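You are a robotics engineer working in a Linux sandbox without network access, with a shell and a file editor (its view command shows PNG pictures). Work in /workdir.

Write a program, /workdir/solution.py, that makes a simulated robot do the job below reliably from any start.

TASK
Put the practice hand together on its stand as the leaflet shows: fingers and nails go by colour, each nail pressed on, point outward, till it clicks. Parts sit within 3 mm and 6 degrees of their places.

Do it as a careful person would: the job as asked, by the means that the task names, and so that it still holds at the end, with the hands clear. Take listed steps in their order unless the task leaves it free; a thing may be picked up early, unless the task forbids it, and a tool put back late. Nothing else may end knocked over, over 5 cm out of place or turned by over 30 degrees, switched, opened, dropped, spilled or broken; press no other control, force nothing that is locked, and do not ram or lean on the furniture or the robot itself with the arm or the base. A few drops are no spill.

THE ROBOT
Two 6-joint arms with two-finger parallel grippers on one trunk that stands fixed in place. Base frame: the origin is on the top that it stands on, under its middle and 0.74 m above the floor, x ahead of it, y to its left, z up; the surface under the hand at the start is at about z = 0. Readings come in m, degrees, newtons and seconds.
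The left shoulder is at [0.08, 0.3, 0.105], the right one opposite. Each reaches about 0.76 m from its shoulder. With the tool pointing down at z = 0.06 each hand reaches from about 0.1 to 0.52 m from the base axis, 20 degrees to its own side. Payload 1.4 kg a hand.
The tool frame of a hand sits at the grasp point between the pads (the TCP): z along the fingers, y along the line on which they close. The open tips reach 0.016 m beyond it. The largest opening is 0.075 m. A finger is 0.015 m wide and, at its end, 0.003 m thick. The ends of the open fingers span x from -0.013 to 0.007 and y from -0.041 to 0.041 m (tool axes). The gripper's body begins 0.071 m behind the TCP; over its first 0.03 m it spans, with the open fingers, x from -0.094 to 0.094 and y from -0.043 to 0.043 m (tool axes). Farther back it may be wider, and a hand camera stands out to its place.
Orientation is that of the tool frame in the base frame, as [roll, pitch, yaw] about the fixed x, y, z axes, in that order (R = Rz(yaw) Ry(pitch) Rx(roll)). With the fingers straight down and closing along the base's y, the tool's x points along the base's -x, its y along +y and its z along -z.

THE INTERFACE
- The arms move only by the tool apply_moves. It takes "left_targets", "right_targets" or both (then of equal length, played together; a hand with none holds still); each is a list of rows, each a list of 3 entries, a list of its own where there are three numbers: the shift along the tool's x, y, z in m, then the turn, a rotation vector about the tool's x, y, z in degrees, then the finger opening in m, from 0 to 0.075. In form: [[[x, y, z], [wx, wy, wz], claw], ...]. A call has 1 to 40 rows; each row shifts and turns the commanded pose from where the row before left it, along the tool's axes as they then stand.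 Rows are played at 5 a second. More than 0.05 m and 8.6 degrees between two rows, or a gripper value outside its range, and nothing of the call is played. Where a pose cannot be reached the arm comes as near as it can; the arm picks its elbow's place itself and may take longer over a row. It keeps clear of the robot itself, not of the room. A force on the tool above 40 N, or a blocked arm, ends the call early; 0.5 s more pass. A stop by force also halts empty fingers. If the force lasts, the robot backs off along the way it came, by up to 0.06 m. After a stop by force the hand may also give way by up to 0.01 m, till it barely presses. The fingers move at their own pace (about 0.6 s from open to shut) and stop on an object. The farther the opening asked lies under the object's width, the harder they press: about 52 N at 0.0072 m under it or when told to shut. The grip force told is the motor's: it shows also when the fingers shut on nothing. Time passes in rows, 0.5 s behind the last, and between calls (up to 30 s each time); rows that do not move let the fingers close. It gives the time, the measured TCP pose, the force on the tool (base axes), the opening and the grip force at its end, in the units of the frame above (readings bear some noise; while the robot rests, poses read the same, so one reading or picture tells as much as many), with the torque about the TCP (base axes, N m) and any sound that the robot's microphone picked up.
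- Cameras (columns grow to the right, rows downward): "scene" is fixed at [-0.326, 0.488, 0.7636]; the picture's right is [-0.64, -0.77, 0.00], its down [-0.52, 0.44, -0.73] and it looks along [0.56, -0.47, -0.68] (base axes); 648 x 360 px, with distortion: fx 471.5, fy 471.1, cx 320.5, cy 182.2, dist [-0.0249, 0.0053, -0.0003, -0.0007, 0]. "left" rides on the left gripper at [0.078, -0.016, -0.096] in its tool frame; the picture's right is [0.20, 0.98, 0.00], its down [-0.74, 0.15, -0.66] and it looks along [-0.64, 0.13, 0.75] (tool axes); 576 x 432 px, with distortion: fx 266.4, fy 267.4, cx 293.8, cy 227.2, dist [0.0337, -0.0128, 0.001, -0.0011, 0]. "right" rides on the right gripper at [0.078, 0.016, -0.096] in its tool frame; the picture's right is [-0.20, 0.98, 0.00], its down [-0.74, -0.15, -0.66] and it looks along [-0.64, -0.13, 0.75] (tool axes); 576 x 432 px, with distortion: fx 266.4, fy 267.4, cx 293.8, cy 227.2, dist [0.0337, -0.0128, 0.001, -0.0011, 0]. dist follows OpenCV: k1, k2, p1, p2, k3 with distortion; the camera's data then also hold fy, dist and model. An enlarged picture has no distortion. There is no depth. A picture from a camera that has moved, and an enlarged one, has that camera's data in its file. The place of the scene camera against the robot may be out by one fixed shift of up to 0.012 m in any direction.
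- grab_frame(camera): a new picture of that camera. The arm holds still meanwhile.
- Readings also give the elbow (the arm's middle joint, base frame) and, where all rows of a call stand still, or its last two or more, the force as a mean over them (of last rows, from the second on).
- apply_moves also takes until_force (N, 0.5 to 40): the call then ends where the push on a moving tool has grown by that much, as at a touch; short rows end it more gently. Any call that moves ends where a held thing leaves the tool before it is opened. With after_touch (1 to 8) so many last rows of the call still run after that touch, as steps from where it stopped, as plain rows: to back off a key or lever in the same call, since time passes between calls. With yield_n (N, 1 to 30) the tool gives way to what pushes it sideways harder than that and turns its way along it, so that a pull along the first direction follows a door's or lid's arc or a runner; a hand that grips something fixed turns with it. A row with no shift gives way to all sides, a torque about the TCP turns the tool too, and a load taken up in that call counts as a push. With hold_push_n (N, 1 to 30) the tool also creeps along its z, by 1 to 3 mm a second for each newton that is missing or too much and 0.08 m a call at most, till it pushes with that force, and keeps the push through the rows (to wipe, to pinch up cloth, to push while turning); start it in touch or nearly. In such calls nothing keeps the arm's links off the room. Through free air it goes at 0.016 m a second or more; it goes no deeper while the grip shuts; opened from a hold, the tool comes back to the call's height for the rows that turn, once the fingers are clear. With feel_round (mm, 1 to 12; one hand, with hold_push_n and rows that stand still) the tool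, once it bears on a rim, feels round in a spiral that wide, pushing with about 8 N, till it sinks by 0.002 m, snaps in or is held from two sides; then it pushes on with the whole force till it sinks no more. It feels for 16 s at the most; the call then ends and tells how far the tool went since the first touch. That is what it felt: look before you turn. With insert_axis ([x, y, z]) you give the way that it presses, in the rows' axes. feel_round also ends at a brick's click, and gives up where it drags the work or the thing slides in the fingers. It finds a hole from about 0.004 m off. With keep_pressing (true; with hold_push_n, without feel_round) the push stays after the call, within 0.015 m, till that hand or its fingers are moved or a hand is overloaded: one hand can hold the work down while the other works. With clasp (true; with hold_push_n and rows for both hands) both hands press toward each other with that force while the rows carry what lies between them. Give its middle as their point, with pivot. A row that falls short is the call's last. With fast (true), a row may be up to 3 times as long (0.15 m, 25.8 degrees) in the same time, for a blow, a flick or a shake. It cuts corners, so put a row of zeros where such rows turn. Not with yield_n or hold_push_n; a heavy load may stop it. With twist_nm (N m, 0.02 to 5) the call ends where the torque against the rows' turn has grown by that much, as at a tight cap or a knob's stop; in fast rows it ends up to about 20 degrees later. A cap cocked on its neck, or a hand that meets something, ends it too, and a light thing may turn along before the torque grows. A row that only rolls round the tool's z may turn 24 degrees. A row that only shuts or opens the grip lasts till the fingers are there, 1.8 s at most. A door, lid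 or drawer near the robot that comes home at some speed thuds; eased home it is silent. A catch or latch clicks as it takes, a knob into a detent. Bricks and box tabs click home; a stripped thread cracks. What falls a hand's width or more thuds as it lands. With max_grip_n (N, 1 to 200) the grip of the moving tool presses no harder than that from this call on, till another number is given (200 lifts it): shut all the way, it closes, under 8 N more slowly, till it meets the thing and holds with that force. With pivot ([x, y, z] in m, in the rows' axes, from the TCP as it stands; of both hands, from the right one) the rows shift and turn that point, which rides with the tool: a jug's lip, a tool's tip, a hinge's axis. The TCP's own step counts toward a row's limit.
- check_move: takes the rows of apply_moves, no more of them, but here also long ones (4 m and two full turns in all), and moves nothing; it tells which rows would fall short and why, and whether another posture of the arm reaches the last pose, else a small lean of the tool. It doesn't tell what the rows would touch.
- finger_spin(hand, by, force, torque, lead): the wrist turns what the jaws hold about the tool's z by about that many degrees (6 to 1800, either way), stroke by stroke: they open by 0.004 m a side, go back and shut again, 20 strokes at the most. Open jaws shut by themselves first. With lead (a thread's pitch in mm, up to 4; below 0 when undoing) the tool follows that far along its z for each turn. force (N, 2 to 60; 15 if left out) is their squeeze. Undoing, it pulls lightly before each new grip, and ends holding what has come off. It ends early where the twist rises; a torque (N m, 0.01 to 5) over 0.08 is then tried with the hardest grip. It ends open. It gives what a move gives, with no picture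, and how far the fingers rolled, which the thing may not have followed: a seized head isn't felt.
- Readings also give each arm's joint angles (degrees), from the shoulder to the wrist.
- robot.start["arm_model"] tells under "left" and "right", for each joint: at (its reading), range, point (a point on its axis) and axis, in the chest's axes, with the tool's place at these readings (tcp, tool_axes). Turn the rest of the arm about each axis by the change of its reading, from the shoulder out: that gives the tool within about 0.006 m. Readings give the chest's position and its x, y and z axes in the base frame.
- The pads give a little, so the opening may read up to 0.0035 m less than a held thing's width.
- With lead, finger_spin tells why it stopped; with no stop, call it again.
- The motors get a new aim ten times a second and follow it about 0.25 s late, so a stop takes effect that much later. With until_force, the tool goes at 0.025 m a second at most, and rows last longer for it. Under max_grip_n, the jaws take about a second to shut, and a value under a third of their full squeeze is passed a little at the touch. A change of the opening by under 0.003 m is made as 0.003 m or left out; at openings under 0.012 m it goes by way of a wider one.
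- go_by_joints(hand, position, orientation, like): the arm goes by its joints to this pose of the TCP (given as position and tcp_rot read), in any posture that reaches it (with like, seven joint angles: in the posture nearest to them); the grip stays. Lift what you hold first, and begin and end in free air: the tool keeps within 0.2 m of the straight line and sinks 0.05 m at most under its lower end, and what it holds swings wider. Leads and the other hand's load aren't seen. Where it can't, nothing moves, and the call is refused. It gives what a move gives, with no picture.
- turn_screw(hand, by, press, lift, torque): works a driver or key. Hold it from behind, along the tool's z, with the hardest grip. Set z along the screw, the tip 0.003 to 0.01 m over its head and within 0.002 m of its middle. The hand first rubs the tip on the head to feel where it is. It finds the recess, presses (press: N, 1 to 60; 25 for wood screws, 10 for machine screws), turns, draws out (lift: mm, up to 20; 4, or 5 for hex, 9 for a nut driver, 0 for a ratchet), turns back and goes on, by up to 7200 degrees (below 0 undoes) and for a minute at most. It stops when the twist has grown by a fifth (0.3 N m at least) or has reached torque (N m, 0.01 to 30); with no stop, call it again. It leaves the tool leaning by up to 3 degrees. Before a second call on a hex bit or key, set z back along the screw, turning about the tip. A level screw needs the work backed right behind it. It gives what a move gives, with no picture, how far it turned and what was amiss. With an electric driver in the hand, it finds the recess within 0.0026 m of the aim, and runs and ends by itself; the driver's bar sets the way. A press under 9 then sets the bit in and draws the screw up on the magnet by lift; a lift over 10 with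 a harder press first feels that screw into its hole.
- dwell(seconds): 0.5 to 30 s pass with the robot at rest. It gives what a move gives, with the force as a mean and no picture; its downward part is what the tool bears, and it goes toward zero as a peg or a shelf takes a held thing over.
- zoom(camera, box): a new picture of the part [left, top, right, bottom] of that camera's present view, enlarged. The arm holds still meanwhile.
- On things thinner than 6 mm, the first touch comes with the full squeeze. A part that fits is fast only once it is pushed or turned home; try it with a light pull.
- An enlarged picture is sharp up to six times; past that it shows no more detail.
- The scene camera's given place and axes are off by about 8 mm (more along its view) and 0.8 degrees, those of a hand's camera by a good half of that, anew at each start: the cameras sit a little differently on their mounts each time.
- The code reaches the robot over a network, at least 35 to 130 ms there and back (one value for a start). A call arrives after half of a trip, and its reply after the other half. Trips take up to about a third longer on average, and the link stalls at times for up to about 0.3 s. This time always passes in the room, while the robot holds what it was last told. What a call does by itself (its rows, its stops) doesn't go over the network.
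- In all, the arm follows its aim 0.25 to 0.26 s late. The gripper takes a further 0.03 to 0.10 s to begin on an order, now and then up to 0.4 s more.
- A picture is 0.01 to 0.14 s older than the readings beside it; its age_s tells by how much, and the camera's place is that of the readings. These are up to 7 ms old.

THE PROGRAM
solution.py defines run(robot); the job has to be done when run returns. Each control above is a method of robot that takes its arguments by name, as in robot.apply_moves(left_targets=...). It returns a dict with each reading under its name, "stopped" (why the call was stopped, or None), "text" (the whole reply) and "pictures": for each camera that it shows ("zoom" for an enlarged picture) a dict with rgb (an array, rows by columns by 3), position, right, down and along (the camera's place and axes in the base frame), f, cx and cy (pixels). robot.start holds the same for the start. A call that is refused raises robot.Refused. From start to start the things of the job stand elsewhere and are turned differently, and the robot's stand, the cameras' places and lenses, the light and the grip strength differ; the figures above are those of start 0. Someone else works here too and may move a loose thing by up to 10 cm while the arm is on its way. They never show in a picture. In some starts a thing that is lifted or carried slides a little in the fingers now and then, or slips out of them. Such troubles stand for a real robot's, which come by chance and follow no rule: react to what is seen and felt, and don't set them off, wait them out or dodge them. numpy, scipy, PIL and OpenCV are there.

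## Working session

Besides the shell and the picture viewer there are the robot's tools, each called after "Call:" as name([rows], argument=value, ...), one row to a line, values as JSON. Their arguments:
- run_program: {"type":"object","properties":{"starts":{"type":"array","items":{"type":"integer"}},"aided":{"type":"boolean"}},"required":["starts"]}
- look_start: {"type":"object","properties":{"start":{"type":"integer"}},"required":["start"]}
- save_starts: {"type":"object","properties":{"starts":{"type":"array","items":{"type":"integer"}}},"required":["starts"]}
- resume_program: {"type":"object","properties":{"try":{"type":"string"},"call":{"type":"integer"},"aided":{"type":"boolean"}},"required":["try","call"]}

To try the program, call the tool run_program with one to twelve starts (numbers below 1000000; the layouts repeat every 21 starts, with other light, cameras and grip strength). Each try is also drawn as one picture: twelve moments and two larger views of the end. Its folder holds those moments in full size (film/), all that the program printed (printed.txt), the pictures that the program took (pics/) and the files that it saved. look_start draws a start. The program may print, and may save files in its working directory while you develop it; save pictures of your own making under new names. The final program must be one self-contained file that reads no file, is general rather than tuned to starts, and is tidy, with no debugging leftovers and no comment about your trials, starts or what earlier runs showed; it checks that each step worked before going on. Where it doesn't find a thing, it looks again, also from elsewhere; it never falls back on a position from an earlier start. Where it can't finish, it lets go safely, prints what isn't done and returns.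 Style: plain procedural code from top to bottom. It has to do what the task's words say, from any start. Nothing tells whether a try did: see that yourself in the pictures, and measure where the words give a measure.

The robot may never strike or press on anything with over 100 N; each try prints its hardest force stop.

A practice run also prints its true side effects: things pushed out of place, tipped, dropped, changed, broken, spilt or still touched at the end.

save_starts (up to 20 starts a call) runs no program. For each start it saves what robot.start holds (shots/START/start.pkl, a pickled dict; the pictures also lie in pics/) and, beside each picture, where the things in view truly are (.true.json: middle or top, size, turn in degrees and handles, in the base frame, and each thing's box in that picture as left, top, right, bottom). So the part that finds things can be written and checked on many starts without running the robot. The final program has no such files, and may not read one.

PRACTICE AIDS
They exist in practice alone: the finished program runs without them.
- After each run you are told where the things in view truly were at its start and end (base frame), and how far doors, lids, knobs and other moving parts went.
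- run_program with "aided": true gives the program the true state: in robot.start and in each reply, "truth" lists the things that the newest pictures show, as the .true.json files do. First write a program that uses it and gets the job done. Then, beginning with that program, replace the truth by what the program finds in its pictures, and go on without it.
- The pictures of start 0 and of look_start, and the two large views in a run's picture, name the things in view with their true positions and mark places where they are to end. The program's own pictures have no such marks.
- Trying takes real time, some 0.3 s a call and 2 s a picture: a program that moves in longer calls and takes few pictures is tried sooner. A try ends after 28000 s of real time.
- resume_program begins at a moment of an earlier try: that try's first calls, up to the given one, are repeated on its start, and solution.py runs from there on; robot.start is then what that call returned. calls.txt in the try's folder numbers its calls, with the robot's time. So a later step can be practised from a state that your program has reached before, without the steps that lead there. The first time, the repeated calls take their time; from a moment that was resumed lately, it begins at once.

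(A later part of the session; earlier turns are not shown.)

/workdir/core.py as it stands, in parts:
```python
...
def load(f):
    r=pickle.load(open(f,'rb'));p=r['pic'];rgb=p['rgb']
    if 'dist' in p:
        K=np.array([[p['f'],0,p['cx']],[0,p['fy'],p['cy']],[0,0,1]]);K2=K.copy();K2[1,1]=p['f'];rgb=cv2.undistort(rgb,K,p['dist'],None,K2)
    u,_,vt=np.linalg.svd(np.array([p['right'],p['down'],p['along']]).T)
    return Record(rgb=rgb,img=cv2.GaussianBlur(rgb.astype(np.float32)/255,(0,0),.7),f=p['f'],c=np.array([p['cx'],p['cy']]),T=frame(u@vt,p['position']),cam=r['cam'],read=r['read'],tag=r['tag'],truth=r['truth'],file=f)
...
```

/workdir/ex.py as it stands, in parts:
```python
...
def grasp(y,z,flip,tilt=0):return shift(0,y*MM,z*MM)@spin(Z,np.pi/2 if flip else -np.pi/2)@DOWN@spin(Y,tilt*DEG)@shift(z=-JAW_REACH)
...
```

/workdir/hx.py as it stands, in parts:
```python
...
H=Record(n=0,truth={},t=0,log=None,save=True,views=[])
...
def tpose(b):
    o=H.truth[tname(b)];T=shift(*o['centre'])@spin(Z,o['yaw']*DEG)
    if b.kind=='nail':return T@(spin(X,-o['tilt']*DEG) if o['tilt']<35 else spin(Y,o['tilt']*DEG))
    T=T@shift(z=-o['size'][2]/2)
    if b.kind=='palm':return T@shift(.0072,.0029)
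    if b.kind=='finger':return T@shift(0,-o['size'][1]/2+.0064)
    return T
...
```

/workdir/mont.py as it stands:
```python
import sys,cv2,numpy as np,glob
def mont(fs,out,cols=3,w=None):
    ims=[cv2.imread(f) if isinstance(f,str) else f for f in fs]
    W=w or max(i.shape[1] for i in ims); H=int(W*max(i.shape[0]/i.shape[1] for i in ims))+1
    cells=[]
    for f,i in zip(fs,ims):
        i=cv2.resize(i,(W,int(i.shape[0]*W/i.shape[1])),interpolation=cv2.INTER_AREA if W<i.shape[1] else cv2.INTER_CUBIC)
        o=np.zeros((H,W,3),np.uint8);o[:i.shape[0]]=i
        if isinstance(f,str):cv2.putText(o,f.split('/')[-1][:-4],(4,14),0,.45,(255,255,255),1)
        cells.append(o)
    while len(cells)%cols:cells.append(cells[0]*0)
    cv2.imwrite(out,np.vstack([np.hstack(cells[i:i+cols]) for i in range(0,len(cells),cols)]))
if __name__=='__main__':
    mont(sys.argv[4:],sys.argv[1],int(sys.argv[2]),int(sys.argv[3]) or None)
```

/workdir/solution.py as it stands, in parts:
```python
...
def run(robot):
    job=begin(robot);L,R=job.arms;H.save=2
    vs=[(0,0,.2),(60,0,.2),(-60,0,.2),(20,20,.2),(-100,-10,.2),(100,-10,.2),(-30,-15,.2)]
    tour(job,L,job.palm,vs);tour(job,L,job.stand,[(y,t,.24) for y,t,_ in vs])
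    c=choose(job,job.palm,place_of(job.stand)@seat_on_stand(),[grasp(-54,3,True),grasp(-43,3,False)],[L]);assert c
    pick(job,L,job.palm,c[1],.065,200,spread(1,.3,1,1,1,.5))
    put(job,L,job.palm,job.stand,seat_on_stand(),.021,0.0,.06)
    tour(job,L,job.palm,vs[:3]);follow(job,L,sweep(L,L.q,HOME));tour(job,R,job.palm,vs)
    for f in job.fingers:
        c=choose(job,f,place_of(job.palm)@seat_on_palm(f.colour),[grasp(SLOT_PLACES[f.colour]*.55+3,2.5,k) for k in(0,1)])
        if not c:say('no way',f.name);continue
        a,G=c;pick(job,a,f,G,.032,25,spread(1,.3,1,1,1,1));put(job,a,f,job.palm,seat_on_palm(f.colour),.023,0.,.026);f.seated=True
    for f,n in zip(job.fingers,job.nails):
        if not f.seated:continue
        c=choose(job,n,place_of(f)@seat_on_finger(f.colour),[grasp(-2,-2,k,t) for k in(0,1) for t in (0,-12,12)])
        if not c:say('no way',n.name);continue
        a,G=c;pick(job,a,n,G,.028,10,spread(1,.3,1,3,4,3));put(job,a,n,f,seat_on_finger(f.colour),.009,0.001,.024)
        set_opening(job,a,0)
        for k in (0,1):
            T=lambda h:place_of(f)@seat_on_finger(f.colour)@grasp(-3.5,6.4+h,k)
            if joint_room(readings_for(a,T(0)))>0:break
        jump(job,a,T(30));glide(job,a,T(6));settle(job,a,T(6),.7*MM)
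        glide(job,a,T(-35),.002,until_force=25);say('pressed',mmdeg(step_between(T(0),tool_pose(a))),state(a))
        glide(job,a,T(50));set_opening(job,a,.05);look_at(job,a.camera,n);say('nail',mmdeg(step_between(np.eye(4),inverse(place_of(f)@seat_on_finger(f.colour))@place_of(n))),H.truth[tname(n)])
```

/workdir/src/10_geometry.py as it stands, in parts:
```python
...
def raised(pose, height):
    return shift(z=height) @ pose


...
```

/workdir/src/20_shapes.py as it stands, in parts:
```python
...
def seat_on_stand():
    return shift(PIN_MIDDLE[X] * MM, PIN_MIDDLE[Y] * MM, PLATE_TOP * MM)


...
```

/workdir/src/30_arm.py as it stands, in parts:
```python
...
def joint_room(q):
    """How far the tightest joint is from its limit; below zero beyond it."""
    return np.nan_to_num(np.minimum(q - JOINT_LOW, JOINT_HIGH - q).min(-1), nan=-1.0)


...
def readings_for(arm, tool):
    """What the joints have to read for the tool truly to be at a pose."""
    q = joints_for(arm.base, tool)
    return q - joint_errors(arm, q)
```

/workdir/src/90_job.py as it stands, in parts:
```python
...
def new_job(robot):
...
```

View /workdir/start0/pics/000_scene.png

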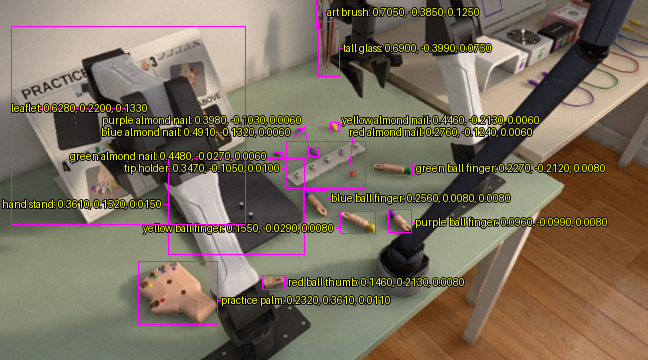

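```bash
cd /workdir && cat ls2.py && python3 ls2.py | head -150
```

```text
import json,pickle,numpy as np,cv2
for s in range(24):
    t=json.load(open(f'shots/{s}/pics/000_scene.true.json'))
    d=pickle.load(open(f'shots/{s}/start.pkl','rb'))
    T={}
    for c in ('scene','left','right'):
        for o in json.load(open(f'shots/{s}/pics/000_{c}.true.json'))['things']: T[o['name']]=o
    def f(n):
        o=T.get(n)
        return 'none' if o is None else '%.2f,%.2f,%4d'%(o['centre'][0],o['centre'][1],o['yaw'])
    print(s,'stand',f('hand stand'),'palm',f('practice palm'),'leaf',f('leaflet'),'hold',f('tip holder'),'glass',f('tall glass'), d['left_position'],d['right_position'])
    print('     F',[ '%.2f,%.2f,%d,t%d'%(o['centre'][0],o['centre'][1],o['yaw'],o['tilt']) for n,o in T.items() if 'ball' in n])
    print('     N',[ '%.2f,%.2f,%.3f,%d,t%d'%(*o['centre'],o['yaw'],o['tilt']) for n,o in T.items() if 'nail' in n], [n for n in T if not any(k in n for k in('ball','nail','stand','palm','leaf','holder','glass','brush'))], set(tuple(o['size']) for n,o in T.items() if 'nail' in n or 'palm' in n))
0 stand 0.36,0.15, -92 palm 0.23,0.36, -76 leaf 0.63,0.22, -86 hold 0.35,-0.10,  90 glass 0.69,-0.40, -90 [0.3982, 0.2959, 0.1162] [0.3974, -0.2956, 0.1205]
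     F ['0.15,0.21,160,t0', '0.15,-0.03,-75,t0', '0.23,-0.21,-52,t0', '0.26,0.01,85,t0', '0.10,-0.10,86,t0']
     N ['0.28,-0.12,0.006,-138,t24', '0.45,-0.21,0.006,86,t24', '0.45,-0.03,0.006,-69,t24', '0.49,-0.13,0.006,-138,t24', '0.40,-0.10,0.006,114,t24'] [] {(0.016, 0.028, 0.012), (0.103, 0.151, 0.021)}
1 stand 0.51,-0.07,   9 palm 0.71,0.08,  -6 leaf 0.58,-0.34, 175 hold 0.24,-0.05,   0 glass none [0.3936, 0.2964, 0.1157] [0.3882, -0.221, 0.1205]
     F ['0.04,0.12,-101,t0', '0.30,0.12,8,t0', '0.09,-0.01,-22,t0', '0.35,0.15,15,t0', '0.23,0.09,3,t0']
     N ['0.34,0.01,0.006,-155,t24', '0.18,0.03,0.006,51,t24', '0.38,0.07,0.006,52,t170', '0.28,-0.24,0.006,4,t24', '0.20,-0.15,0.006,79,t24'] [] {(0.016, 0.028, 0.012), (0.103, 0.151, 0.021)}
2 stand 0.49,-0.02,  -3 palm 0.74,-0.13,  49 leaf 0.45,-0.35,-178 hold 0.25,-0.07,  -4 glass none [0.3975, 0.2958, 0.1159] [0.3877, -0.2203, 0.121]
     F ['0.19,0.06,-98,t0', '0.30,0.07,108,t0', '0.14,0.16,3,t0', '0.41,0.20,62,t0', '0.21,0.20,159,t0']
     N ['0.29,0.00,0.006,-93,t24', '0.12,0.13,0.009,-98,t41', '0.35,-0.07,0.020,-4,t0', '0.29,-0.08,0.011,-167,t42', '0.24,-0.01,0.006,-154,t24'] [] {(0.016, 0.028, 0.012), (0.103, 0.151, 0.021)}
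3 stand 0.34,-0.09,  91 palm 0.13,0.13,  -6 leaf 0.61,0.00, -89 hold 0.35,-0.35,  90 glass none [0.3974, 0.2956, 0.1141] [0.3974, -0.2962, 0.1206]
     F ['0.33,-0.53,134,t0', '0.26,-0.27,26,t0', '0.16,-0.53,-19,t0', '0.17,-0.26,102,t0', '0.24,-0.43,14,t0']
     N ['0.47,-0.32,0.006,30,t24', '0.46,-0.37,0.006,-22,t24', '0.49,-0.26,0.006,7,t24', '0.29,-0.45,0.006,51,t24'] [] {(0.016, 0.028, 0.012), (0.103, 0.151, 0.021)}
4 stand 0.51,0.01,   4 palm 0.75,0.10,-128 leaf 0.55,-0.26,-176 hold 0.24,-0.05,   0 glass -0.05,-0.39, 180 [0.3955, 0.2956, 0.1239] [0.3801, -0.4094, 0.129]
     F ['0.16,-0.10,89,t0', '0.28,0.05,-6,t0', '0.08,0.16,78,t0', '0.35,0.07,9,t0', '0.20,0.05,-91,t0']
     N ['0.28,-0.05,0.012,-36,t0', '0.09,0.08,0.006,5,t24', '0.33,-0.10,0.006,92,t24', '0.23,-0.14,0.006,173,t24', '0.14,0.03,0.006,14,t24'] [] {(0.016, 0.028, 0.012), (0.103, 0.151, 0.021)}
5 stand 0.29,0.15, -94 palm 0.33,0.40, -25 leaf 0.56,0.12, -84 hold 0.37,-0.11,  82 glass 0.64,-0.45, -90 [0.3964, 0.2956, 0.1152] [0.3975, -0.2959, 0.1205]
     F ['0.13,-0.06,8,t0', '0.12,-0.00,89,t0', '0.24,-0.36,-67,t0', '0.23,-0.01,104,t0', '0.06,-0.11,59,t0']
     N ['0.31,-0.12,0.006,-9,t24', '0.44,-0.27,0.006,164,t24', '0.24,-0.11,0.006,-126,t24', '0.38,-0.09,0.011,108,t42', '0.16,-0.16,0.006,-148,t24'] [] {(0.016, 0.028, 0.012), (0.103, 0.151, 0.021)}
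6 stand 0.50,-0.06,   1 palm 0.74,-0.00,  46 leaf 0.46,-0.33,-173 hold 0.24,-0.05,   0 glass none [0.3938, 0.2957, 0.1163] [0.3882, -0.2212, 0.1214]
     F ['0.15,-0.21,40,t0', '0.38,0.17,20,t0', '0.16,0.08,-179,t0', '0.36,0.06,3,t0', '0.28,0.13,83,t0']
     N ['0.29,-0.04,0.020,0,t0', '0.09,0.00,0.006,163,t24', '0.32,-0.12,0.006,-169,t24', '0.24,-0.04,0.020,0,t0', '0.28,0.06,0.006,119,t24'] [] {(0.016, 0.028, 0.012), (0.103, 0.151, 0.021)}
7 stand 0.48,-0.05,  -1 palm 0.72,-0.03,-162 leaf 0.59,-0.33, 172 hold 0.22,-0.07,  -7 glass none [0.395, 0.2959, 0.1183] [0.3881, -0.2197, 0.1316]
     F ['0.04,0.08,95,t0', '0.29,0.07,0,t0', '0.14,0.18,-53,t0', '0.37,0.14,115,t0', '0.21,0.06,169,t0']
     N ['0.29,0.14,0.006,-117,t170', '0.16,0.01,0.006,57,t24', '0.34,0.04,0.006,-22,t24', '0.24,-0.01,0.006,26,t24', '0.17,-0.04,0.005,-72,t42'] [] {(0.016, 0.028, 0.012), (0.103, 0.151, 0.021)}
8 stand 0.35,0.15,  83 palm 0.22,0.45, 153 leaf 0.63,0.27, -85 hold 0.35,-0.10,  90 glass 0.69,-0.40, -90 [0.3962, 0.2954, 0.1152] [0.3969, -0.2958, 0.1208]
     F ['0.23,-0.12,44,t0', '0.25,-0.05,-72,t0', '0.14,-0.24,21,t0', '0.08,-0.02,10,t0', '0.17,-0.04,-173,t0']
     N ['0.38,-0.06,0.006,-88,t24', '0.45,-0.12,0.006,-83,t24', '0.34,-0.01,0.020,90,t0', '0.32,-0.16,0.006,-103,t0', '0.52,-0.09,0.006,-152,t24'] [] {(0.016, 0.028, 0.012), (0.103, 0.151, 0.021)}
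9 stand 0.38,0.20,  40 palm 0.53,0.36, -67 leaf 0.62,-0.00,-133 hold 0.21,-0.00,  45 glass 0.24,-0.45,-135 [0.3967, 0.2959, 0.1273] [0.3055, -0.2962, 0.1256]
     F ['0.08,-0.12,-158,t0', '0.16,0.12,44,t0', '-0.03,0.12,-40,t0', '0.19,0.17,42,t0', '0.14,0.04,50,t0']
     N ['0.22,0.06,0.006,-174,t24', '0.31,-0.04,0.006,12,t24', '0.35,-0.08,0.006,20,t24'] [] {(0.016, 0.028, 0.012), (0.103, 0.151, 0.021)}
10 stand 0.37,0.13, -84 palm 0.34,0.38, -68 leaf 0.65,0.17, -90 hold 0.35,-0.15,  90 glass 0.69,-0.45, -90 [0.3975, 0.2958, 0.1154] [0.3977, -0.2959, 0.1202]
     F ['0.36,-0.35,87,t0', '0.22,-0.11,92,t0', '0.03,-0.12,86,t0', '0.20,-0.04,73,t0', '0.26,-0.20,-53,t0']
     N ['0.27,-0.06,0.006,-5,t24', '0.20,-0.32,0.006,170,t24', '0.44,-0.09,0.006,3,t24', '0.40,-0.11,0.006,-177,t24', '0.34,-0.20,0.020,90,t0'] [] {(0.016, 0.028, 0.012), (0.103, 0.151, 0.021)}
11 stand 0.34,0.13,  96 palm 0.21,0.36, -43 leaf 0.66,0.13, -92 hold 0.34,-0.16,  85 glass 0.69,-0.45, -90 [0.3964, 0.2953, 0.1153] [0.3979, -0.296, 0.1204]
     F ['0.14,0.16,-165,t0', '0.21,-0.11,-85,t0', '0.21,-0.31,154,t0', '0.20,-0.05,-58,t0', '0.25,-0.16,103,t0']
     N ['0.43,-0.07,0.006,-52,t24', '0.35,-0.29,0.006,-170,t24', '0.28,-0.03,0.006,-124,t24', '0.29,-0.16,0.006,162,t170', '0.21,-0.21,0.006,-27,t24'] [] {(0.016, 0.028, 0.012), (0.103, 0.151, 0.021)}
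12 stand 0.25,-0.06,-101 palm 0.30,0.17,-118 leaf 0.61,-0.06, -85 hold 0.37,-0.38, 101 glass none [0.3967, 0.2956, 0.1151] [0.3974, -0.2965, 0.1206]
     F ['0.14,-0.28,-2,t0', '0.23,-0.30,82,t0', '0.32,-0.57,66,t0', '0.05,-0.15,-4,t0', '0.26,-0.36,98,t0']
     N ['0.30,-0.31,0.006,31,t24', '0.23,-0.43,0.006,79,t24', '0.37,-0.23,0.006,144,t24', '0.40,-0.36,0.005,153,t42', '0.38,-0.42,0.020,101,t0'] [] {(0.016, 0.028, 0.012), (0.103, 0.151, 0.021)}
13 stand 0.36,-0.20, 133 palm 0.22,0.02,  67 leaf 0.48,0.04, -46 hold none glass none [0.3047, 0.2977, 0.128] [0.1878, -0.6283, 0.1189]
     F ['0.68,-0.54,129,t0', '0.40,-0.44,111,t0', '0.57,-0.58,-88,t0', '0.27,-0.40,113,t0', '0.46,-0.51,-136,t0']
     N ['0.47,-0.40,0.006,-51,t24', '0.62,-0.53,0.006,-162,t24', '0.54,-0.23,0.006,-8,t24', '0.49,-0.45,0.006,35,t24', '0.55,-0.43,0.006,168,t24'] ['cotton bud pot'] {(0.016, 0.028, 0.012), (0.103, 0.151, 0.021)}
14 stand 0.49,-0.02,   0 palm 0.75,0.09,-125 leaf 0.54,-0.32,-170 hold 0.24,-0.05,   0 glass none [0.3951, 0.2959, 0.117] [0.3879, -0.2209, 0.1207]
     F ['0.30,0.19,-104,t0', '0.28,0.08,-11,t0', '0.10,0.06,-92,t0', '0.47,0.18,4,t0', '0.35,0.06,174,t0']
     N ['0.34,-0.12,0.006,39,t24', '0.23,-0.13,0.006,136,t24', '0.37,-0.04,0.006,23,t170', '0.23,0.05,0.006,-94,t24', '0.17,-0.14,0.006,-123,t24'] [] {(0.016, 0.028, 0.012), (0.103, 0.151, 0.021)}
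15 stand 0.49,-0.04,   5 palm 0.75,0.04, 115 leaf 0.51,-0.33,-174 hold 0.24,-0.05,   0 glass none [0.3964, 0.2957, 0.1147] [0.3876, -0.2198, 0.1205]
     F ['0.23,-0.16,-89,t0', '0.32,0.17,21,t0', '0.20,0.17,75,t0', '0.38,0.16,-13,t0', '0.20,0.03,32,t0']
     N ['0.32,-0.15,0.006,138,t24', '0.26,0.08,0.006,-43,t24', '0.33,-0.01,0.006,-147,t24', '0.25,-0.11,0.006,-116,t24', '0.15,-0.18,0.006,-81,t24'] [] {(0.016, 0.028, 0.012), (0.103, 0.151, 0.021)}
16 stand 0.49,-0.02,   1 palm 0.75,-0.07, -65 leaf 0.52,-0.35,-174 hold 0.24,-0.05,   0 glass none [0.3978, 0.2959, 0.1163] [0.3862, -0.2216, 0.1223]
     F ['0.11,0.14,-121,t0', '0.37,0.19,17,t0', '0.11,0.04,5,t0', '0.34,0.08,-1,t0', '0.21,0.08,113,t0']
     N ['0.32,-0.14,0.006,-23,t24', '0.20,-0.09,0.006,28,t24', '0.42,0.15,0.006,11,t24', '0.25,-0.12,0.006,-18,t24', '0.22,0.15,0.006,-30,t24'] [] {(0.016, 0.028, 0.012), (0.103, 0.151, 0.021)}
17 stand 0.40,-0.20, 134 palm 0.24,-0.00, -39 leaf 0.56,0.06, -44 hold none glass none [0.3057, 0.2961, 0.1245] [0.1879, -0.6278, 0.1185]
     F ['0.53,-0.51,168,t0', '0.31,-0.40,168,t0', '0.48,-0.63,143,t0', '0.36,-0.49,47,t0', '0.44,-0.46,156,t0']
     N ['0.53,-0.33,0.020,135,t0', '0.72,-0.34,0.006,110,t24', '0.48,-0.39,0.006,169,t24', '0.60,-0.22,0.006,-139,t24', '0.56,-0.45,0.006,-130,t24'] ['cotton bud pot'] {(0.016, 0.028, 0.012), (0.103, 0.151, 0.021)}
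18 stand 0.32,-0.09,  89 palm 0.25,0.24, -69 leaf 0.59,-0.05, -85 hold 0.35,-0.35,  90 glass none [0.3969, 0.2957, 0.1151] [0.397, -0.2957, 0.1207]
     F ['0.07,-0.46,-111,t0', '0.26,-0.29,108,t0', '0.23,-0.58,163,t0', '0.15,-0.24,83,t0', '0.24,-0.36,-144,t0']
     N ['0.34,-0.31,0.020,90,t0', '0.28,-0.52,0.006,35,t24', '0.42,-0.26,0.006,153,t24', '0.47,-0.33,0.006,-179,t24', '0.43,-0.43,0.006,-117,t24'] [] {(0.016, 0.028, 0.012), (0.103, 0.151, 0.021)}
19 stand 0.29,0.17,  88 palm 0.30,0.40, 114 leaf 0.60,0.04, -77 hold 0.35,-0.15,  90 glass 0.69,-0.45, -90 [0.3958, 0.296, 0.1101] [0.3987, -0.2961, 0.1211]
     F ['0.14,-0.15,-74,t0', '0.30,-0.01,-71,t0', '0.26,-0.32,0,t0', '0.17,-0.01,72,t0', '0.24,-0.18,124,t0']
     N ['0.27,-0.10,0.006,94,t24', '0.36,-0.32,0.006,8,t24', '0.34,-0.06,0.020,90,t0', '0.42,-0.08,0.006,-7,t24', '0.24,-0.24,0.006,53,t24'] [] {(0.016, 0.028, 0.012), (0.103, 0.151, 0.021)}
20 stand 0.32,-0.01,  90 palm 0.33,0.23,   9 leaf 0.60,-0.04, -91 hold 0.35,-0.27,  90 glass 0.69,-0.55, -90 [0.3967, 0.2957, 0.1174] [0.3953, -0.2963, 0.1231]
     F ['0.43,-0.23,6,t0', '0.13,-0.17,166,t0', '0.21,-0.42,-59,t0', '0.13,-0.04,177,t0', '0.22,-0.27,109,t0']
     N ['0.28,-0.18,0.006,110,t24', '0.21,-0.34,0.006,135,t24', '0.35,-0.14,0.006,-30,t170', '0.24,-0.19,0.006,-75,t24', '0.29,-0.25,0.006,22,t24'] [] {(0.016, 0.028, 0.012), (0.103, 0.151, 0.021)}
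21 stand 0.36,0.15, -92 palm 0.23,0.36, -76 leaf 0.63,0.22, -86 hold 0.35,-0.10,  90 glass 0.69,-0.40, -90 [0.3984, 0.2961, 0.1167] [0.3975, -0.2956, 0.121]
     F ['0.15,0.21,160,t0', '0.15,-0.03,-75,t0', '0.23,-0.21,-52,t0', '0.26,0.01,85,t0', '0.10,-0.10,86,t0']
     N ['0.45,-0.21,0.006,86,t24', '0.49,-0.13,0.006,-138,t24', '0.40,-0.10,0.006,114,t24'] [] {(0.016, 0.028, 0.012), (0.103, 0.151, 0.021)}
22 stand 0.51,-0.07,   9 palm 0.71,0.08,  -6 leaf 0.58,-0.34, 175 hold 0.24,-0.05,   0 glass none [0.3936, 0.2965, 0.1156] [0.3883, -0.2206, 0.1208]
     F ['0.04,0.12,-101,t0', '0.30,0.12,8,t0', '0.09,-0.01,-22,t0', '0.35,0.15,15,t0', '0.23,0.09,3,t0']
     N ['0.34,0.01,0.006,-155,t24', '0.18,0.03,0.006,51,t24', '0.38,0.07,0.006,52,t170', '0.28,-0.24,0.006,4,t24', '0.20,-0.15,0.006,79,t24'] [] {(0.016, 0.028, 0.012), (0.103, 0.151, 0.021)}
23 stand 0.49,-0.02,  -3 palm 0.74,-0.13,  49 leaf 0.45,-0.35,-178 hold 0.25,-0.07,  -4 glass none [0.3977, 0.2961, 0.1159] [0.3876, -0.2202, 0.1211]
     F ['0.19,0.06,-98,t0', '0.30,0.07,108,t0', '0.14,0.16,3,t0', '0.41,0.20,62,t0', '0.21,0.20,159,t0']
     N ['0.29,0.00,0.006,-93,t24', '0.35,-0.07,0.020,-4,t0', '0.29,-0.08,0.011,-167,t42', '0.24,-0.01,0.006,-154,t24'] [] {(0.016, 0.028, 0.012), (0.103, 0.151, 0.021)}
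```

```bash
cd /workdir && cat > t1.py <<'E'
from ex import *
import json
class FR:pass
for s in range(21):
    r=FR();r.start=pickle.load(open(f'shots/{s}/start.pkl','rb'))
    job=new_job(r);H.truth={}
    for c in ('scene','left','right'):
        for o in json.load(open(f'shots/{s}/pics/000_{c}.true.json'))['things']: H.truth[o['name']]=o
    P=tpose(job.palm);G=tpose(job.stand)@seat_on_stand()
    out=[]
    for a in job.arms:
        for nm,T in (('pick',P),('goal',G)):
            ok=[(k,t) for k in (0,1) for t in (-40,-30,-20,-10,0,10,20,30,40) if min(joint_room(readings_for(a,raised(T@grasp(-54 if k else -43,3,k,t),h))) for h in (0,.04))>0]
            out.append('%s %s %s'%(a.side,nm,' '.join('%d:%d'%x for x in ok)))
    print(s,' | '.join(out))
E
python3 t1.py
```

```text
0 left pick 1:30 | left goal 1:-10 1:0 1:10 1:20 | right pick  | right goal 0:10 0:20 0:30 0:40 1:-40 1:-30 1:-20
1 left pick  | left goal  | right pick  | right goal 
2 left pick  | left goal  | right pick  | right goal 0:10 0:20 0:30 0:40 1:-40 1:-30 1:-20 1:-10
3 left pick 0:0 0:10 0:20 | left goal 0:-40 0:-30 | right pick 1:-30 1:-20 1:-10 1:0 | right goal 0:-40 0:-30 0:-20 0:-10 0:0
4 left pick  | left goal  | right pick  | right goal 0:20 0:30 0:40 1:-40 1:-30
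5 left pick 1:-10 1:0 1:10 1:20 1:30 | left goal 1:0 1:10 1:20 1:30 | right pick  | right goal 0:0 0:10 0:20 0:30 0:40 1:-40 1:-30 1:-20 1:-10
6 left pick  | left goal  | right pick  | right goal 0:0 0:10 0:20 0:30 0:40 1:-40 1:-30 1:-20 1:-10
7 left pick  | left goal  | right pick  | right goal 0:0 0:10 0:20 0:30 0:40 1:-40 1:-30 1:-20 1:-10
8 left pick 0:-10 0:0 0:10 0:20 | left goal 0:-40 0:-30 0:-20 0:-10 0:0 | right pick  | right goal 
9 left pick 1:-40 1:-30 1:-20 1:-10 1:0 | left goal 0:-40 0:-30 0:-20 0:-10 0:0 | right pick  | right goal 
10 left pick 1:0 1:10 1:20 | left goal 1:-20 1:-10 1:0 1:10 1:20 | right pick  | right goal 1:-40 1:-30 1:-20 1:-10
11 left pick 1:30 1:40 | left goal 0:-40 0:-30 0:-20 0:-10 0:0 | right pick  | right goal 0:-40
12 left pick 1:0 1:10 1:20 | left goal 0:0 0:10 0:20 0:30 0:40 1:-40 1:-30 1:-20 1:-10 1:0 1:10 | right pick  | right goal 0:-20 0:-10 0:0 0:10 0:20 0:30 0:40 1:-40 1:-30 1:-20 1:-10 1:0 1:10 1:20 1:30 1:40
13 left pick 0:-30 0:-20 0:-10 0:0 0:10 | left goal  | right pick 0:-40 0:-30 0:-20 0:-10 0:0 0:10 0:20 0:30 1:-30 1:-20 1:-10 1:0 1:10 1:20 1:30 1:40 | right goal 0:-40 0:-30 0:-20 0:-10 0:0
14 left pick  | left goal  | right pick  | right goal 0:10 0:20 0:30 0:40 1:-40 1:-30 1:-20
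15 left pick  | left goal  | right pick  | right goal 0:10 0:20 0:30 0:40 1:-40 1:-30 1:-20
16 left pick  | left goal  | right pick  | right goal 0:10 0:20 0:30 0:40 1:-40 1:-30 1:-20
17 left pick 0:-40 0:-30 0:-20 0:-10 0:0 0:10 0:20 1:0 1:10 1:20 1:30 1:40 | left goal  | right pick 1:-20 1:-10 1:0 1:10 | right goal 0:-40 0:-30 0:-20 0:-10
18 left pick 1:20 1:30 1:40 | left goal 0:-40 0:-30 0:-20 | right pick 1:-40 1:-30 | right goal 0:-40 0:-30 0:-20 0:-10 0:0
19 left pick 0:-20 0:-10 0:0 0:10 | left goal 0:-30 0:-20 0:-10 0:0 0:10 | right pick  | right goal 
20 left pick 0:-40 0:-30 0:-20 0:-10 0:0 0:10 0:20 1:10 1:20 | left goal 0:-40 0:-30 0:-20 0:-10 | right pick 1:-40 1:-30 | right goal 0:-40 0:-30 0:-20 0:-10
```

```bash
cd /workdir && python3 - <<'E'
s=open('solution.py').read()
s=s.replace("[grasp(-54,3,True),grasp(-43,3,False)],[L]","[grasp(-54,3,True),grasp(-43,3,False),grasp(-54,3,True,10)],[L]")
s=s.replace("[grasp(SLOT_PLACES[f.colour]*.55+3,2.5,k) for k in(0,1)]","[grasp(SLOT_PLACES[f.colour]*.55+3,2.5,k,t) for k in(0,1) for t in (0,-12,12)]")
open('solution.py','w').write(s)
E
```

```text
(no output)
```

Call:
run_program(starts=[10], aided=true)

```text
start 10: the program ran to its end; ended at 215 s after 182 calls; force stops 0; side effects: none; picture: runs/016_start10/film.png
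truly, at the start (base frame, m): hand stand middle [0.372, 0.131, 0.015], turned -84.0 degrees; practice palm middle [0.337, 0.381, 0.011], turned -68.0 degrees; red ball thumb middle [0.361, -0.351, 0.008], turned 87.0 degrees; yellow ball finger middle [0.219, -0.109, 0.008], turned 92.0 degrees; green ball finger middle [0.029, -0.118, 0.008], turned 86.0 degrees; blue ball finger middle [0.196, -0.04, 0.008], turned 73.0 degrees; purple ball finger middle [0.26, -0.203, 0.008], turned -53.0 degrees; red almond nail middle [0.266, -0.057, 0.006], turned -5.0 degrees; yellow almond nail middle [0.205, -0.319, 0.006], turned 170.0 degrees; green almond nail middle [0.439, -0.093, 0.006], turned 3.0 degrees; blue almond nail middle [0.399, -0.112, 0.006], turned -177.0 degrees; purple almond nail middle [0.343, -0.201, 0.02], turned 90.0 degrees; tip holder middle [0.347, -0.155, 0.01], turned 90.0 degrees; leaflet middle [0.654, 0.165, 0.133], turned -90.0 degrees; tall glass middle [0.69, -0.449, 0.075], turned -90.0 degrees; art brush middle [0.705, -0.435, 0.125], turned 5.0 degrees
truly, at the end (base frame, m): hand stand middle [0.372, 0.131, 0.015], turned -84.0 degrees; practice palm middle [0.33, 0.126, 0.023], turned -85.0 degrees; red ball thumb middle [0.361, -0.351, 0.008], turned 87.0 degrees; yellow ball finger middle [0.418, 0.172, 0.02], turned -63.0 degrees; green ball finger middle [0.433, 0.141, 0.02], turned -80.0 degrees; blue ball finger middle [0.196, -0.04, 0.008], turned 73.0 degrees; purple ball finger middle [0.26, -0.203, 0.008], turned -53.0 degrees; red almond nail middle [0.266, -0.057, 0.006], turned -5.0 degrees; yellow almond nail middle [0.205, -0.319, 0.006], turned 170.0 degrees; green almond nail middle [0.439, -0.093, 0.006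], turned 3.0 degrees; blue almond nail middle [0.399, -0.112, 0.006], turned -177.0 degrees; purple almond nail middle [0.343, -0.201, 0.02], turned 90.0 degrees; leaflet middle [0.654, 0.165, 0.133], turned -90.0 degrees; tip holder middle [0.347, -0.155, 0.01], turned 90.0 degrees
```

```bash
cd /workdir && cat runs/016_start10/log.txt | cut -c1-220
```

```text
[3] fit 1 left left jaws match 1.00 n 46 surprise 1.5 [ 0.02 -7.62  0.46 -0.15 -0.05 -0.06]
[5] fit 2 left left jaws match 1.00 n 63 surprise 2.0 [ 1.12  0.11 -0.81 -0.05  0.07  0.22]
[6] fit 3 left left jaws match 0.95 n 71 surprise 1.3 [ 0.36  0.04 -0.27  0.03  0.01  0.07]
[10] fit 4 right right jaws match 1.00 n 46 surprise 1.8 [-1.14  3.11 -2.96 -0.59  0.01  0.01]
[11] fit 5 right right jaws match 1.00 n 64 surprise 1.6 [ 0.8  -0.13 -0.59 -0.1   0.04 -0.06]
[12] fit 6 right right jaws match 1.00 n 78 surprise 1.5 [ 0.29 -0.06 -0.21 -0.08  0.   -0.  ]
[12] snap 7
[15] fit 8 left palm match 1.00 n 112 surprise 1.9 [-2.6   9.98 -2.14  1.69  0.53 -4.73]
[17] fit 9 left palm match 0.99 n 111 surprise 1.7 [-1.33  0.32 -0.12  0.47 -0.31  0.03]
[22] fit 10 left palm match 1.00 n 112 surprise 2.1 [ 1.4  -0.49  0.98  0.19 -0.3  -0.31]
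[25] fit 11 left palm match 0.93 n 104 surprise 2.3 [-0.28  0.26  1.11  0.25 -0.2   0.11]
[30] fit 12 left palm match 1.00 n 112 surprise 0.9 [ 0.23  0.09  0.45  0.09  0.03 -0.18]
[37] fit 13 left palm match 1.00 n 112 surprise 1.2 [ 0.99 -0.08  0.04  0.05 -0.13  0.05]
[44] fit 14 left stand match 1.00 n 91 surprise 2.6 [-5.27 -3.96 -0.48 -0.69  0.18 -0.26]
[47] fit 15 left stand match 1.00 n 85 surprise 2.1 [-1.08 -0.93  0.05 -0.36 -0.13  0.04]
[52] fit 16 left stand match 1.00 n 99 surprise 1.2 [ 0.31 -1.09 -0.04 -0.2  -0.07  0.03]
[59] fit 17 left stand match 0.96 n 89 surprise 1.8 [ 0.05 -1.38 -0.02 -0.22  0.12  0.16]
[61] fit 18 left palm match 0.95 n 106 surprise 1.3 [-0.48 -0.64  0.19 -0.08  0.   -0.1 ]
[62] fit 19 left palm match 0.96 n 108 surprise 1.7 [-1.08 -0.02 -0.11 -0.02  0.14  0.09]
[66] at grasp palm [ 0.22 -0.22  0.79 -0.22 -0.03 -0.21] F [-1.3, -1.1, 0.1] open 64.6 grip 0
[68] closed F [-0.4, -0.2, -0.5] open 40.4 grip 54
[69] fit 20 left palm match 0.47 n 37 surprise 1.5 [-0.14 -0.14 -0.13 -0.96  0.11 -0.5 ]
[69] held F [0.1, 0.7, -2.9] open 40.4 grip 54 [-2.35 -0.    0.33 -0.43 -0.77 -0.18]
[72] fit 21 left stand match 1.00 n 78 surprise 2.2 [-0.77 -1.49 -0.14 -0.26  0.08  0.04]
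[73] fit 22 left palm match 0.51 n 40 surprise 1.6 [-0.22 -0.03 -0.21 -1.2   0.3  -0.51]
[73] fit 23 left stand match 0.89 n 78 surprise 0.8 [ 0.17 -0.24  0.09 -0.07 -0.03  0.08]
[78] fit 24 left stand match 0.89 n 79 surprise 0.6 [-0.22 -0.16  0.11 -0.02  0.02 -0.  ]
[78] hover palm [-0.3  -0.1  19.87  0.01  0.12 -0.29]
[83] hover [-0.24  0.11 20.62  0.05  0.13  0.17] F [0.0, 0.1, -1.8] open 40.1 grip 53
[84]  down [ 0.64  0.13 19.91  0.05  0.03 -0.05] F [0.2, 0.0, -2.1] open 40.1 grip 52
[86]  down [ 0.67 -0.65 17.16  0.02 -0.38 -0.14] F [1.5, -1.1, -1.4] open 47.2 grip 58
[86]  down [ 0.32 -0.49 14.09 -0.26  0.04  0.23] F [-0.8, -1.5, -0.6] open 47.9 grip 58
[87]  down [ 0.39 -0.52 11.99 -0.07 -0.18 -0.06] F [1.2, -1.2, -1.7] open 47.9 grip 58
[88]  down [ 0.21 -0.49 11.59 -0.07 -0.06  0.4 ] F [-0.6, 0.5, -1.1] open 47.9 grip 58
[89]  down [-0.15 -0.29  8.09  0.04  0.02  0.15] F [-0.5, -0.6, -0.8] open 47.9 grip 58
[90]  down [ 0.24 -0.21  7.39  0.03 -0.08  0.07] F [-1.4, 0.2, 0.5] open 47.9 grip 58
[91]  down [ 0.25 -0.12  7.19  0.03 -0.09  0.01] F [0.6, -0.9, 2.2] open 47.9 grip 58
[92]  down [ 0.34 -0.15  4.99  0.12 -0.19  0.14] F [-0.4, -0.8, 2.4] open 47.9 grip 59
[93]  down [ 0.33 -0.05  4.59  0.12 -0.19  0.12] F [-0.4, -0.6, 2.9] open 47.9 grip 58
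[94]  down [0.18 0.29 1.4  0.04 0.01 0.14] F [-1.1, -1.3, 5.2] open 47.9 grip 58
[94] fit 25 left palm match 0.62 n 56 surprise 2.1 [-0.77  0.47  0.46 -0.55  0.55 -0.88]
[96] fit 26 left palm match 0.98 n 110 surprise 2.2 [ 0.56 -0.2   4.09  1.04 -0.95 -0.11]
[96] put palm [-0.75 -1.15  2.33  0.14  0.59 -1.43] {'name': 'practice palm', 'centre': [0.33, 0.126, 0.023], 'size': [0.103, 0.151, 0.021], 'yaw': -85.0, 'tilt': 0, 'foot_top_z': [0.012, 0.033]}
[99] fit 27 left palm match 1.00 n 112 surprise 2.4 [ 0.74  0.21 -1.37 -0.01 -0.02 -0.19]
[101] fit 28 left palm match 1.00 n 112 surprise 1.3 [ 0.36 -0.88 -0.17 -0.02 -0.06  0.03]
[106] fit 29 left palm match 0.98 n 110 surprise 1.2 [ 0.92 -0.35  0.07 -0.13 -0.13 -0.14]
[114] fit 30 right palm match 0.93 n 104 surprise 1.8 [ 5.31 13.14 -0.85  1.92 -1.43  0.45]
[114] no way red finger
[125] fit 31 left yellow finger match 0.94 n 96 surprise 4.0 [-4.79 -5.37  2.76 -0.41  0.38 -0.01]
[126] fit 32 left yellow finger match 1.00 n 100 surprise 2.2 [ 0.55 -0.16  1.38 -0.18 -0.08  0.05]
[130] at grasp yellow finger [ 0.74  0.06  0.71  0.18 -0.14  0.  ] F [-0.1, 0.9, -0.7] open 31.9 grip 0
[133] closed F [-0.2, 0.0, -0.5] open 15.1 grip 22
[135] fit 33 left yellow finger match 0.93 n 65 surprise 1.8 [ 1.72  0.02  0.49 -0.03  0.89  0.22]
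[135] held F [0.0, -0.3, -1.3] open 15.1 grip 21 [ 0.99  0.04  0.58 -0.07 -1.03 -0.21]
[142] fit 34 left palm match 1.00 n 48 surprise 1.1 [-0.91  0.42 -0.34  0.06  0.15 -0.1 ]
[143] fit 35 left yellow finger match 0.97 n 68 surprise 1.4 [-0.42 -0.43  0.47 -0.15 -0.05  0.05]
[143] fit 36 left palm match 1.00 n 48 surprise 0.9 [-0.15  0.11 -0.42  0.04  0.05  0.  ]
[149] fit 37 left palm match 0.96 n 46 surprise 0.8 [-0.25 -0.06 -0.26  0.02  0.06  0.01]
[149] hover yellow finger [ 0.61 -0.02 22.71 -0.05 -0.12  0.24]
[154] hover [-0.39  0.04 22.21 -0.04  0.05  0.02] F [0.6, 0.3, 0.0] open 15.1 grip 22
[154]  down [-0.27 -0.   21.11 -0.05 -0.06 -0.23] F [-0.1, -0.6, 0.6] open 15.1 grip 21
[155]  down [-0.47 -0.72 19.32 -0.04  0.06  0.14] F [1.7, -0.3, 0.1] open 15.1 grip 21
[156]  down [-1.05 -0.51 17.33  0.06  0.04 -0.18] F [-0.7, 0.3, 0.4] open 15.1 grip 21
[157]  down [ 1.3  -0.15 15.19  0.12 -0.34  0.3 ] F [0.2, -0.2, 0.6] open 15.1 grip 21
[158]  down [-0.61 -1.22 13.01 -0.04  0.07  0.21] F [0.1, -1.1, 1.6] open 15.1 grip 21
[159]  down [-0.22 -1.18 12.31 -0.16 -0.13  0.01] F [-2.0, 0.0, 1.9] open 15.1 grip 21
[160]  down [-0.81 -2.21  5.46 -0.64  0.1  -0.11] F [-1.9, -0.1, -0.2] open 15.1 grip 21
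[161]  down [-0.53 -1.07  4.66 -0.33  0.4   0.31] F [-1.1, 1.0, -0.9] open 15.1 grip 22
[162]  down [-0.35 -1.33  4.86 -0.44  0.2  -0.01] F [0.4, 0.0, -0.4] open 15.1 grip 21
[163]  down [-0.26 -0.89  3.4  -0.25  0.08 -0.18] F [1.0, -0.6, -0.1] open 15.1 grip 21
[164]  down [ 0.06 -0.64 -0.1   0.03 -0.13  0.14] F [2.1, -0.9, 1.5] open 15.1 grip 22
[165]  down [-0.32 -0.87 -0.52 -0.07 -0.13 -0.09] F [-1.7, 0.0, -0.2] open 15.1 grip 22
[165] fit 38 left yellow finger match 1.00 n 47 surprise 0.8 [-0.02 -0.01  0.05 -0.02 -0.1  -0.04]
[167] fit 39 left yellow finger match 1.00 n 77 surprise 1.5 [-1.51 -0.6   1.81 -0.45 -0.39 -0.15]
[167] put yellow finger [-0.58 -1.69  1.16  0.32 -0.69 -0.27] {'name': 'yellow ball finger', 'centre': [0.418, 0.172, 0.02], 'size': [0.017, 0.083, 0.016], 'yaw': -63.0, 'tilt': 0, 'foot_top_z': [0.012, 0.028]}
[175] fit 40 left green finger match 0.99 n 95 surprise 3.6 [-3.83 -5.2   1.64 -0.23  0.7   0.15]
[176] fit 41 left green finger match 1.00 n 91 surprise 1.7 [ 0.41 -0.49  0.46 -0.03  0.18  0.03]
[180] at grasp green finger [ 0.06  1.04 -0.24  0.19  0.23  0.17] F [0.6, 2.1, 5.1] open 31.9 grip 0
[182] closed F [-0.5, 1.2, 2.9] open 15.2 grip 21
[184] fit 42 left green finger match 0.66 n 44 surprise 1.8 [ 1.68 -0.34 -0.36  0.12  0.84  0.15]
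[184] held F [0.4, -0.3, -1.4] open 15.2 grip 21 [ 1.85  0.24 -0.45  0.19 -0.48  0.04]
[190] fit 43 left palm match 1.00 n 48 surprise 1.9 [-0.6   1.47 -0.41  0.15  0.18  0.  ]
[192] fit 44 left green finger match 0.95 n 62 surprise 1.3 [ 0.04 -0.17  0.71 -0.29  0.62 -0.04]
[192] fit 45 left palm match 0.90 n 43 surprise 1.9 [-0.79  0.11 -0.47  0.05  0.18  0.04]
[197] fit 46 left palm match 0.96 n 49 surprise 1.0 [ 0.2   0.22 -0.19  0.    0.01  0.12]
[197] hover green finger [ 0.18  0.88 23.73  0.28  0.03 -0.16]
[202] hover [-1.19 -0.9  20.81 -0.08  0.28  0.17] F [-0.9, 1.5, -0.6] open 15.2 grip 21
[203]  down [-0.01 -0.55 21.05 -0.11 -0.12 -0.17] F [-0.3, 0.4, -0.8] open 15.2 grip 21
[204]  down [ 0.35 -0.06 20.26 -0.01 -0.1   0.28] F [-0.8, 0.3, -0.2] open 15.2 grip 21
[205]  down [-0.77  0.26 16.02  0.2   0.17  0.14] F [1.1, -0.5, -0.3] open 15.2 grip 21
[206]  down [ 0.46  0.16 15.15  0.07 -0.21 -0.06] F [0.1, 0.2, 0.0] open 15.2 grip 21
[206]  down [ 0.19  0.35 13.41  0.08  0.    0.29] F [0.9, -0.5, 0.0] open 15.2 grip 21
[208]  down [ 0.65 -0.05 11.19 -0.02 -0.09  0.09] F [0.3, 0.4, 0.1] open 15.2 grip 21
[208]  down [-0.74 -0.89  8.23 -0.2   0.21  0.06] F [-2.9, 0.1, 0.0] open 15.2 grip 21
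[209]  down [ 0.42 -0.18  5.65 -0.02  0.   -0.09] F [0.9, -0.2, 0.4] open 15.2 grip 21
[210]  down [ 0.55 -0.48  5.27 -0.13 -0.19 -0.16] F [-0.1, 0.0, -0.5] open 15.2 grip 21
[211]  down [ 0.27 -0.09  3.85 -0.02  0.02  0.21] F [0.0, -0.7, 0.5] open 15.2 grip 22
[212]  down [-0.02 -1.02 -0.16 -0.23 -0.07  0.07] F [-0.6, 0.4, -0.3] open 15.2 grip 21
[213]  down [-0.01  0.19 -0.16  0.07  0.01  0.13] F [-0.2, -0.7, -0.3] open 15.2 grip 21
[213] fit 47 left green finger match 0.97 n 39 surprise 0.7 [-0.16 -0.05  0.26  0.02  0.08  0.05]
[215] fit 48 left green finger match 0.95 n 69 surprise 1.6 [-1.73 -0.26  0.75 -1.62 -0.1  -0.33]
[215] put green finger [-0.51 -1.06  0.71 -0.01 -1.4  -0.15] {'name': 'green ball finger', 'centre': [0.433, 0.141, 0.02], 'size': [0.018, 0.092, 0.016], 'yaw': -80.0, 'tilt': 0, 'foot_top_z': [0.012, 0.028]}
[215] no way blue finger
[215] no way purple finger
[215] no way yellow nail
[215] no way green nail
```

View /workdir/runs/016_start10/film.png

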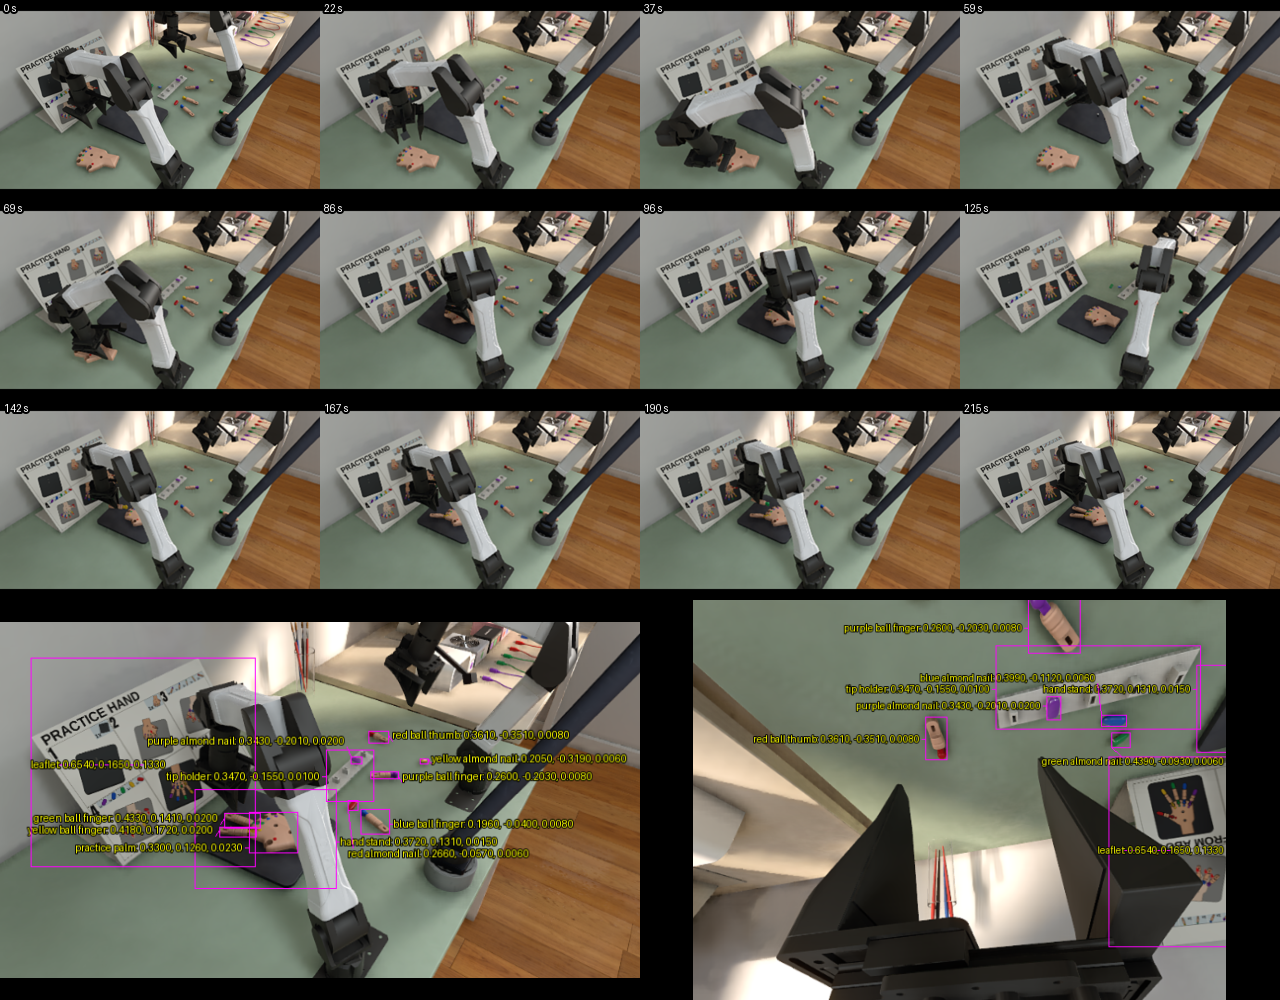

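```bash
cd /workdir && python3 mont.py /tmp/m.png 3 560 runs/016_start10/f0{19,20,22,25,26,33,35,38,39}.jpg && cat runs/016_start10/calls.txt | sed -n 55,75p | cut -c1-200
```

```text
55 76.1 s apply_moves
56 76.8 s apply_moves
57 77.6 s apply_moves
58 78.4 s apply_moves
59 78.5 s zoom
60 79.3 s apply_moves
61 80.1 s apply_moves
62 80.9 s apply_moves
63 81.7 s apply_moves
64 82.5 s apply_moves
65 83.2 s apply_moves
66 84.0 s apply_moves
67 85.5 s apply_moves
68 86.5 s apply_moves
69 87.3 s apply_moves
70 88.1 s apply_moves
71 89.0 s apply_moves
72 89.8 s apply_moves
73 90.8 s apply_moves
74 92.0 s apply_moves
75 93.0 s apply_moves
```

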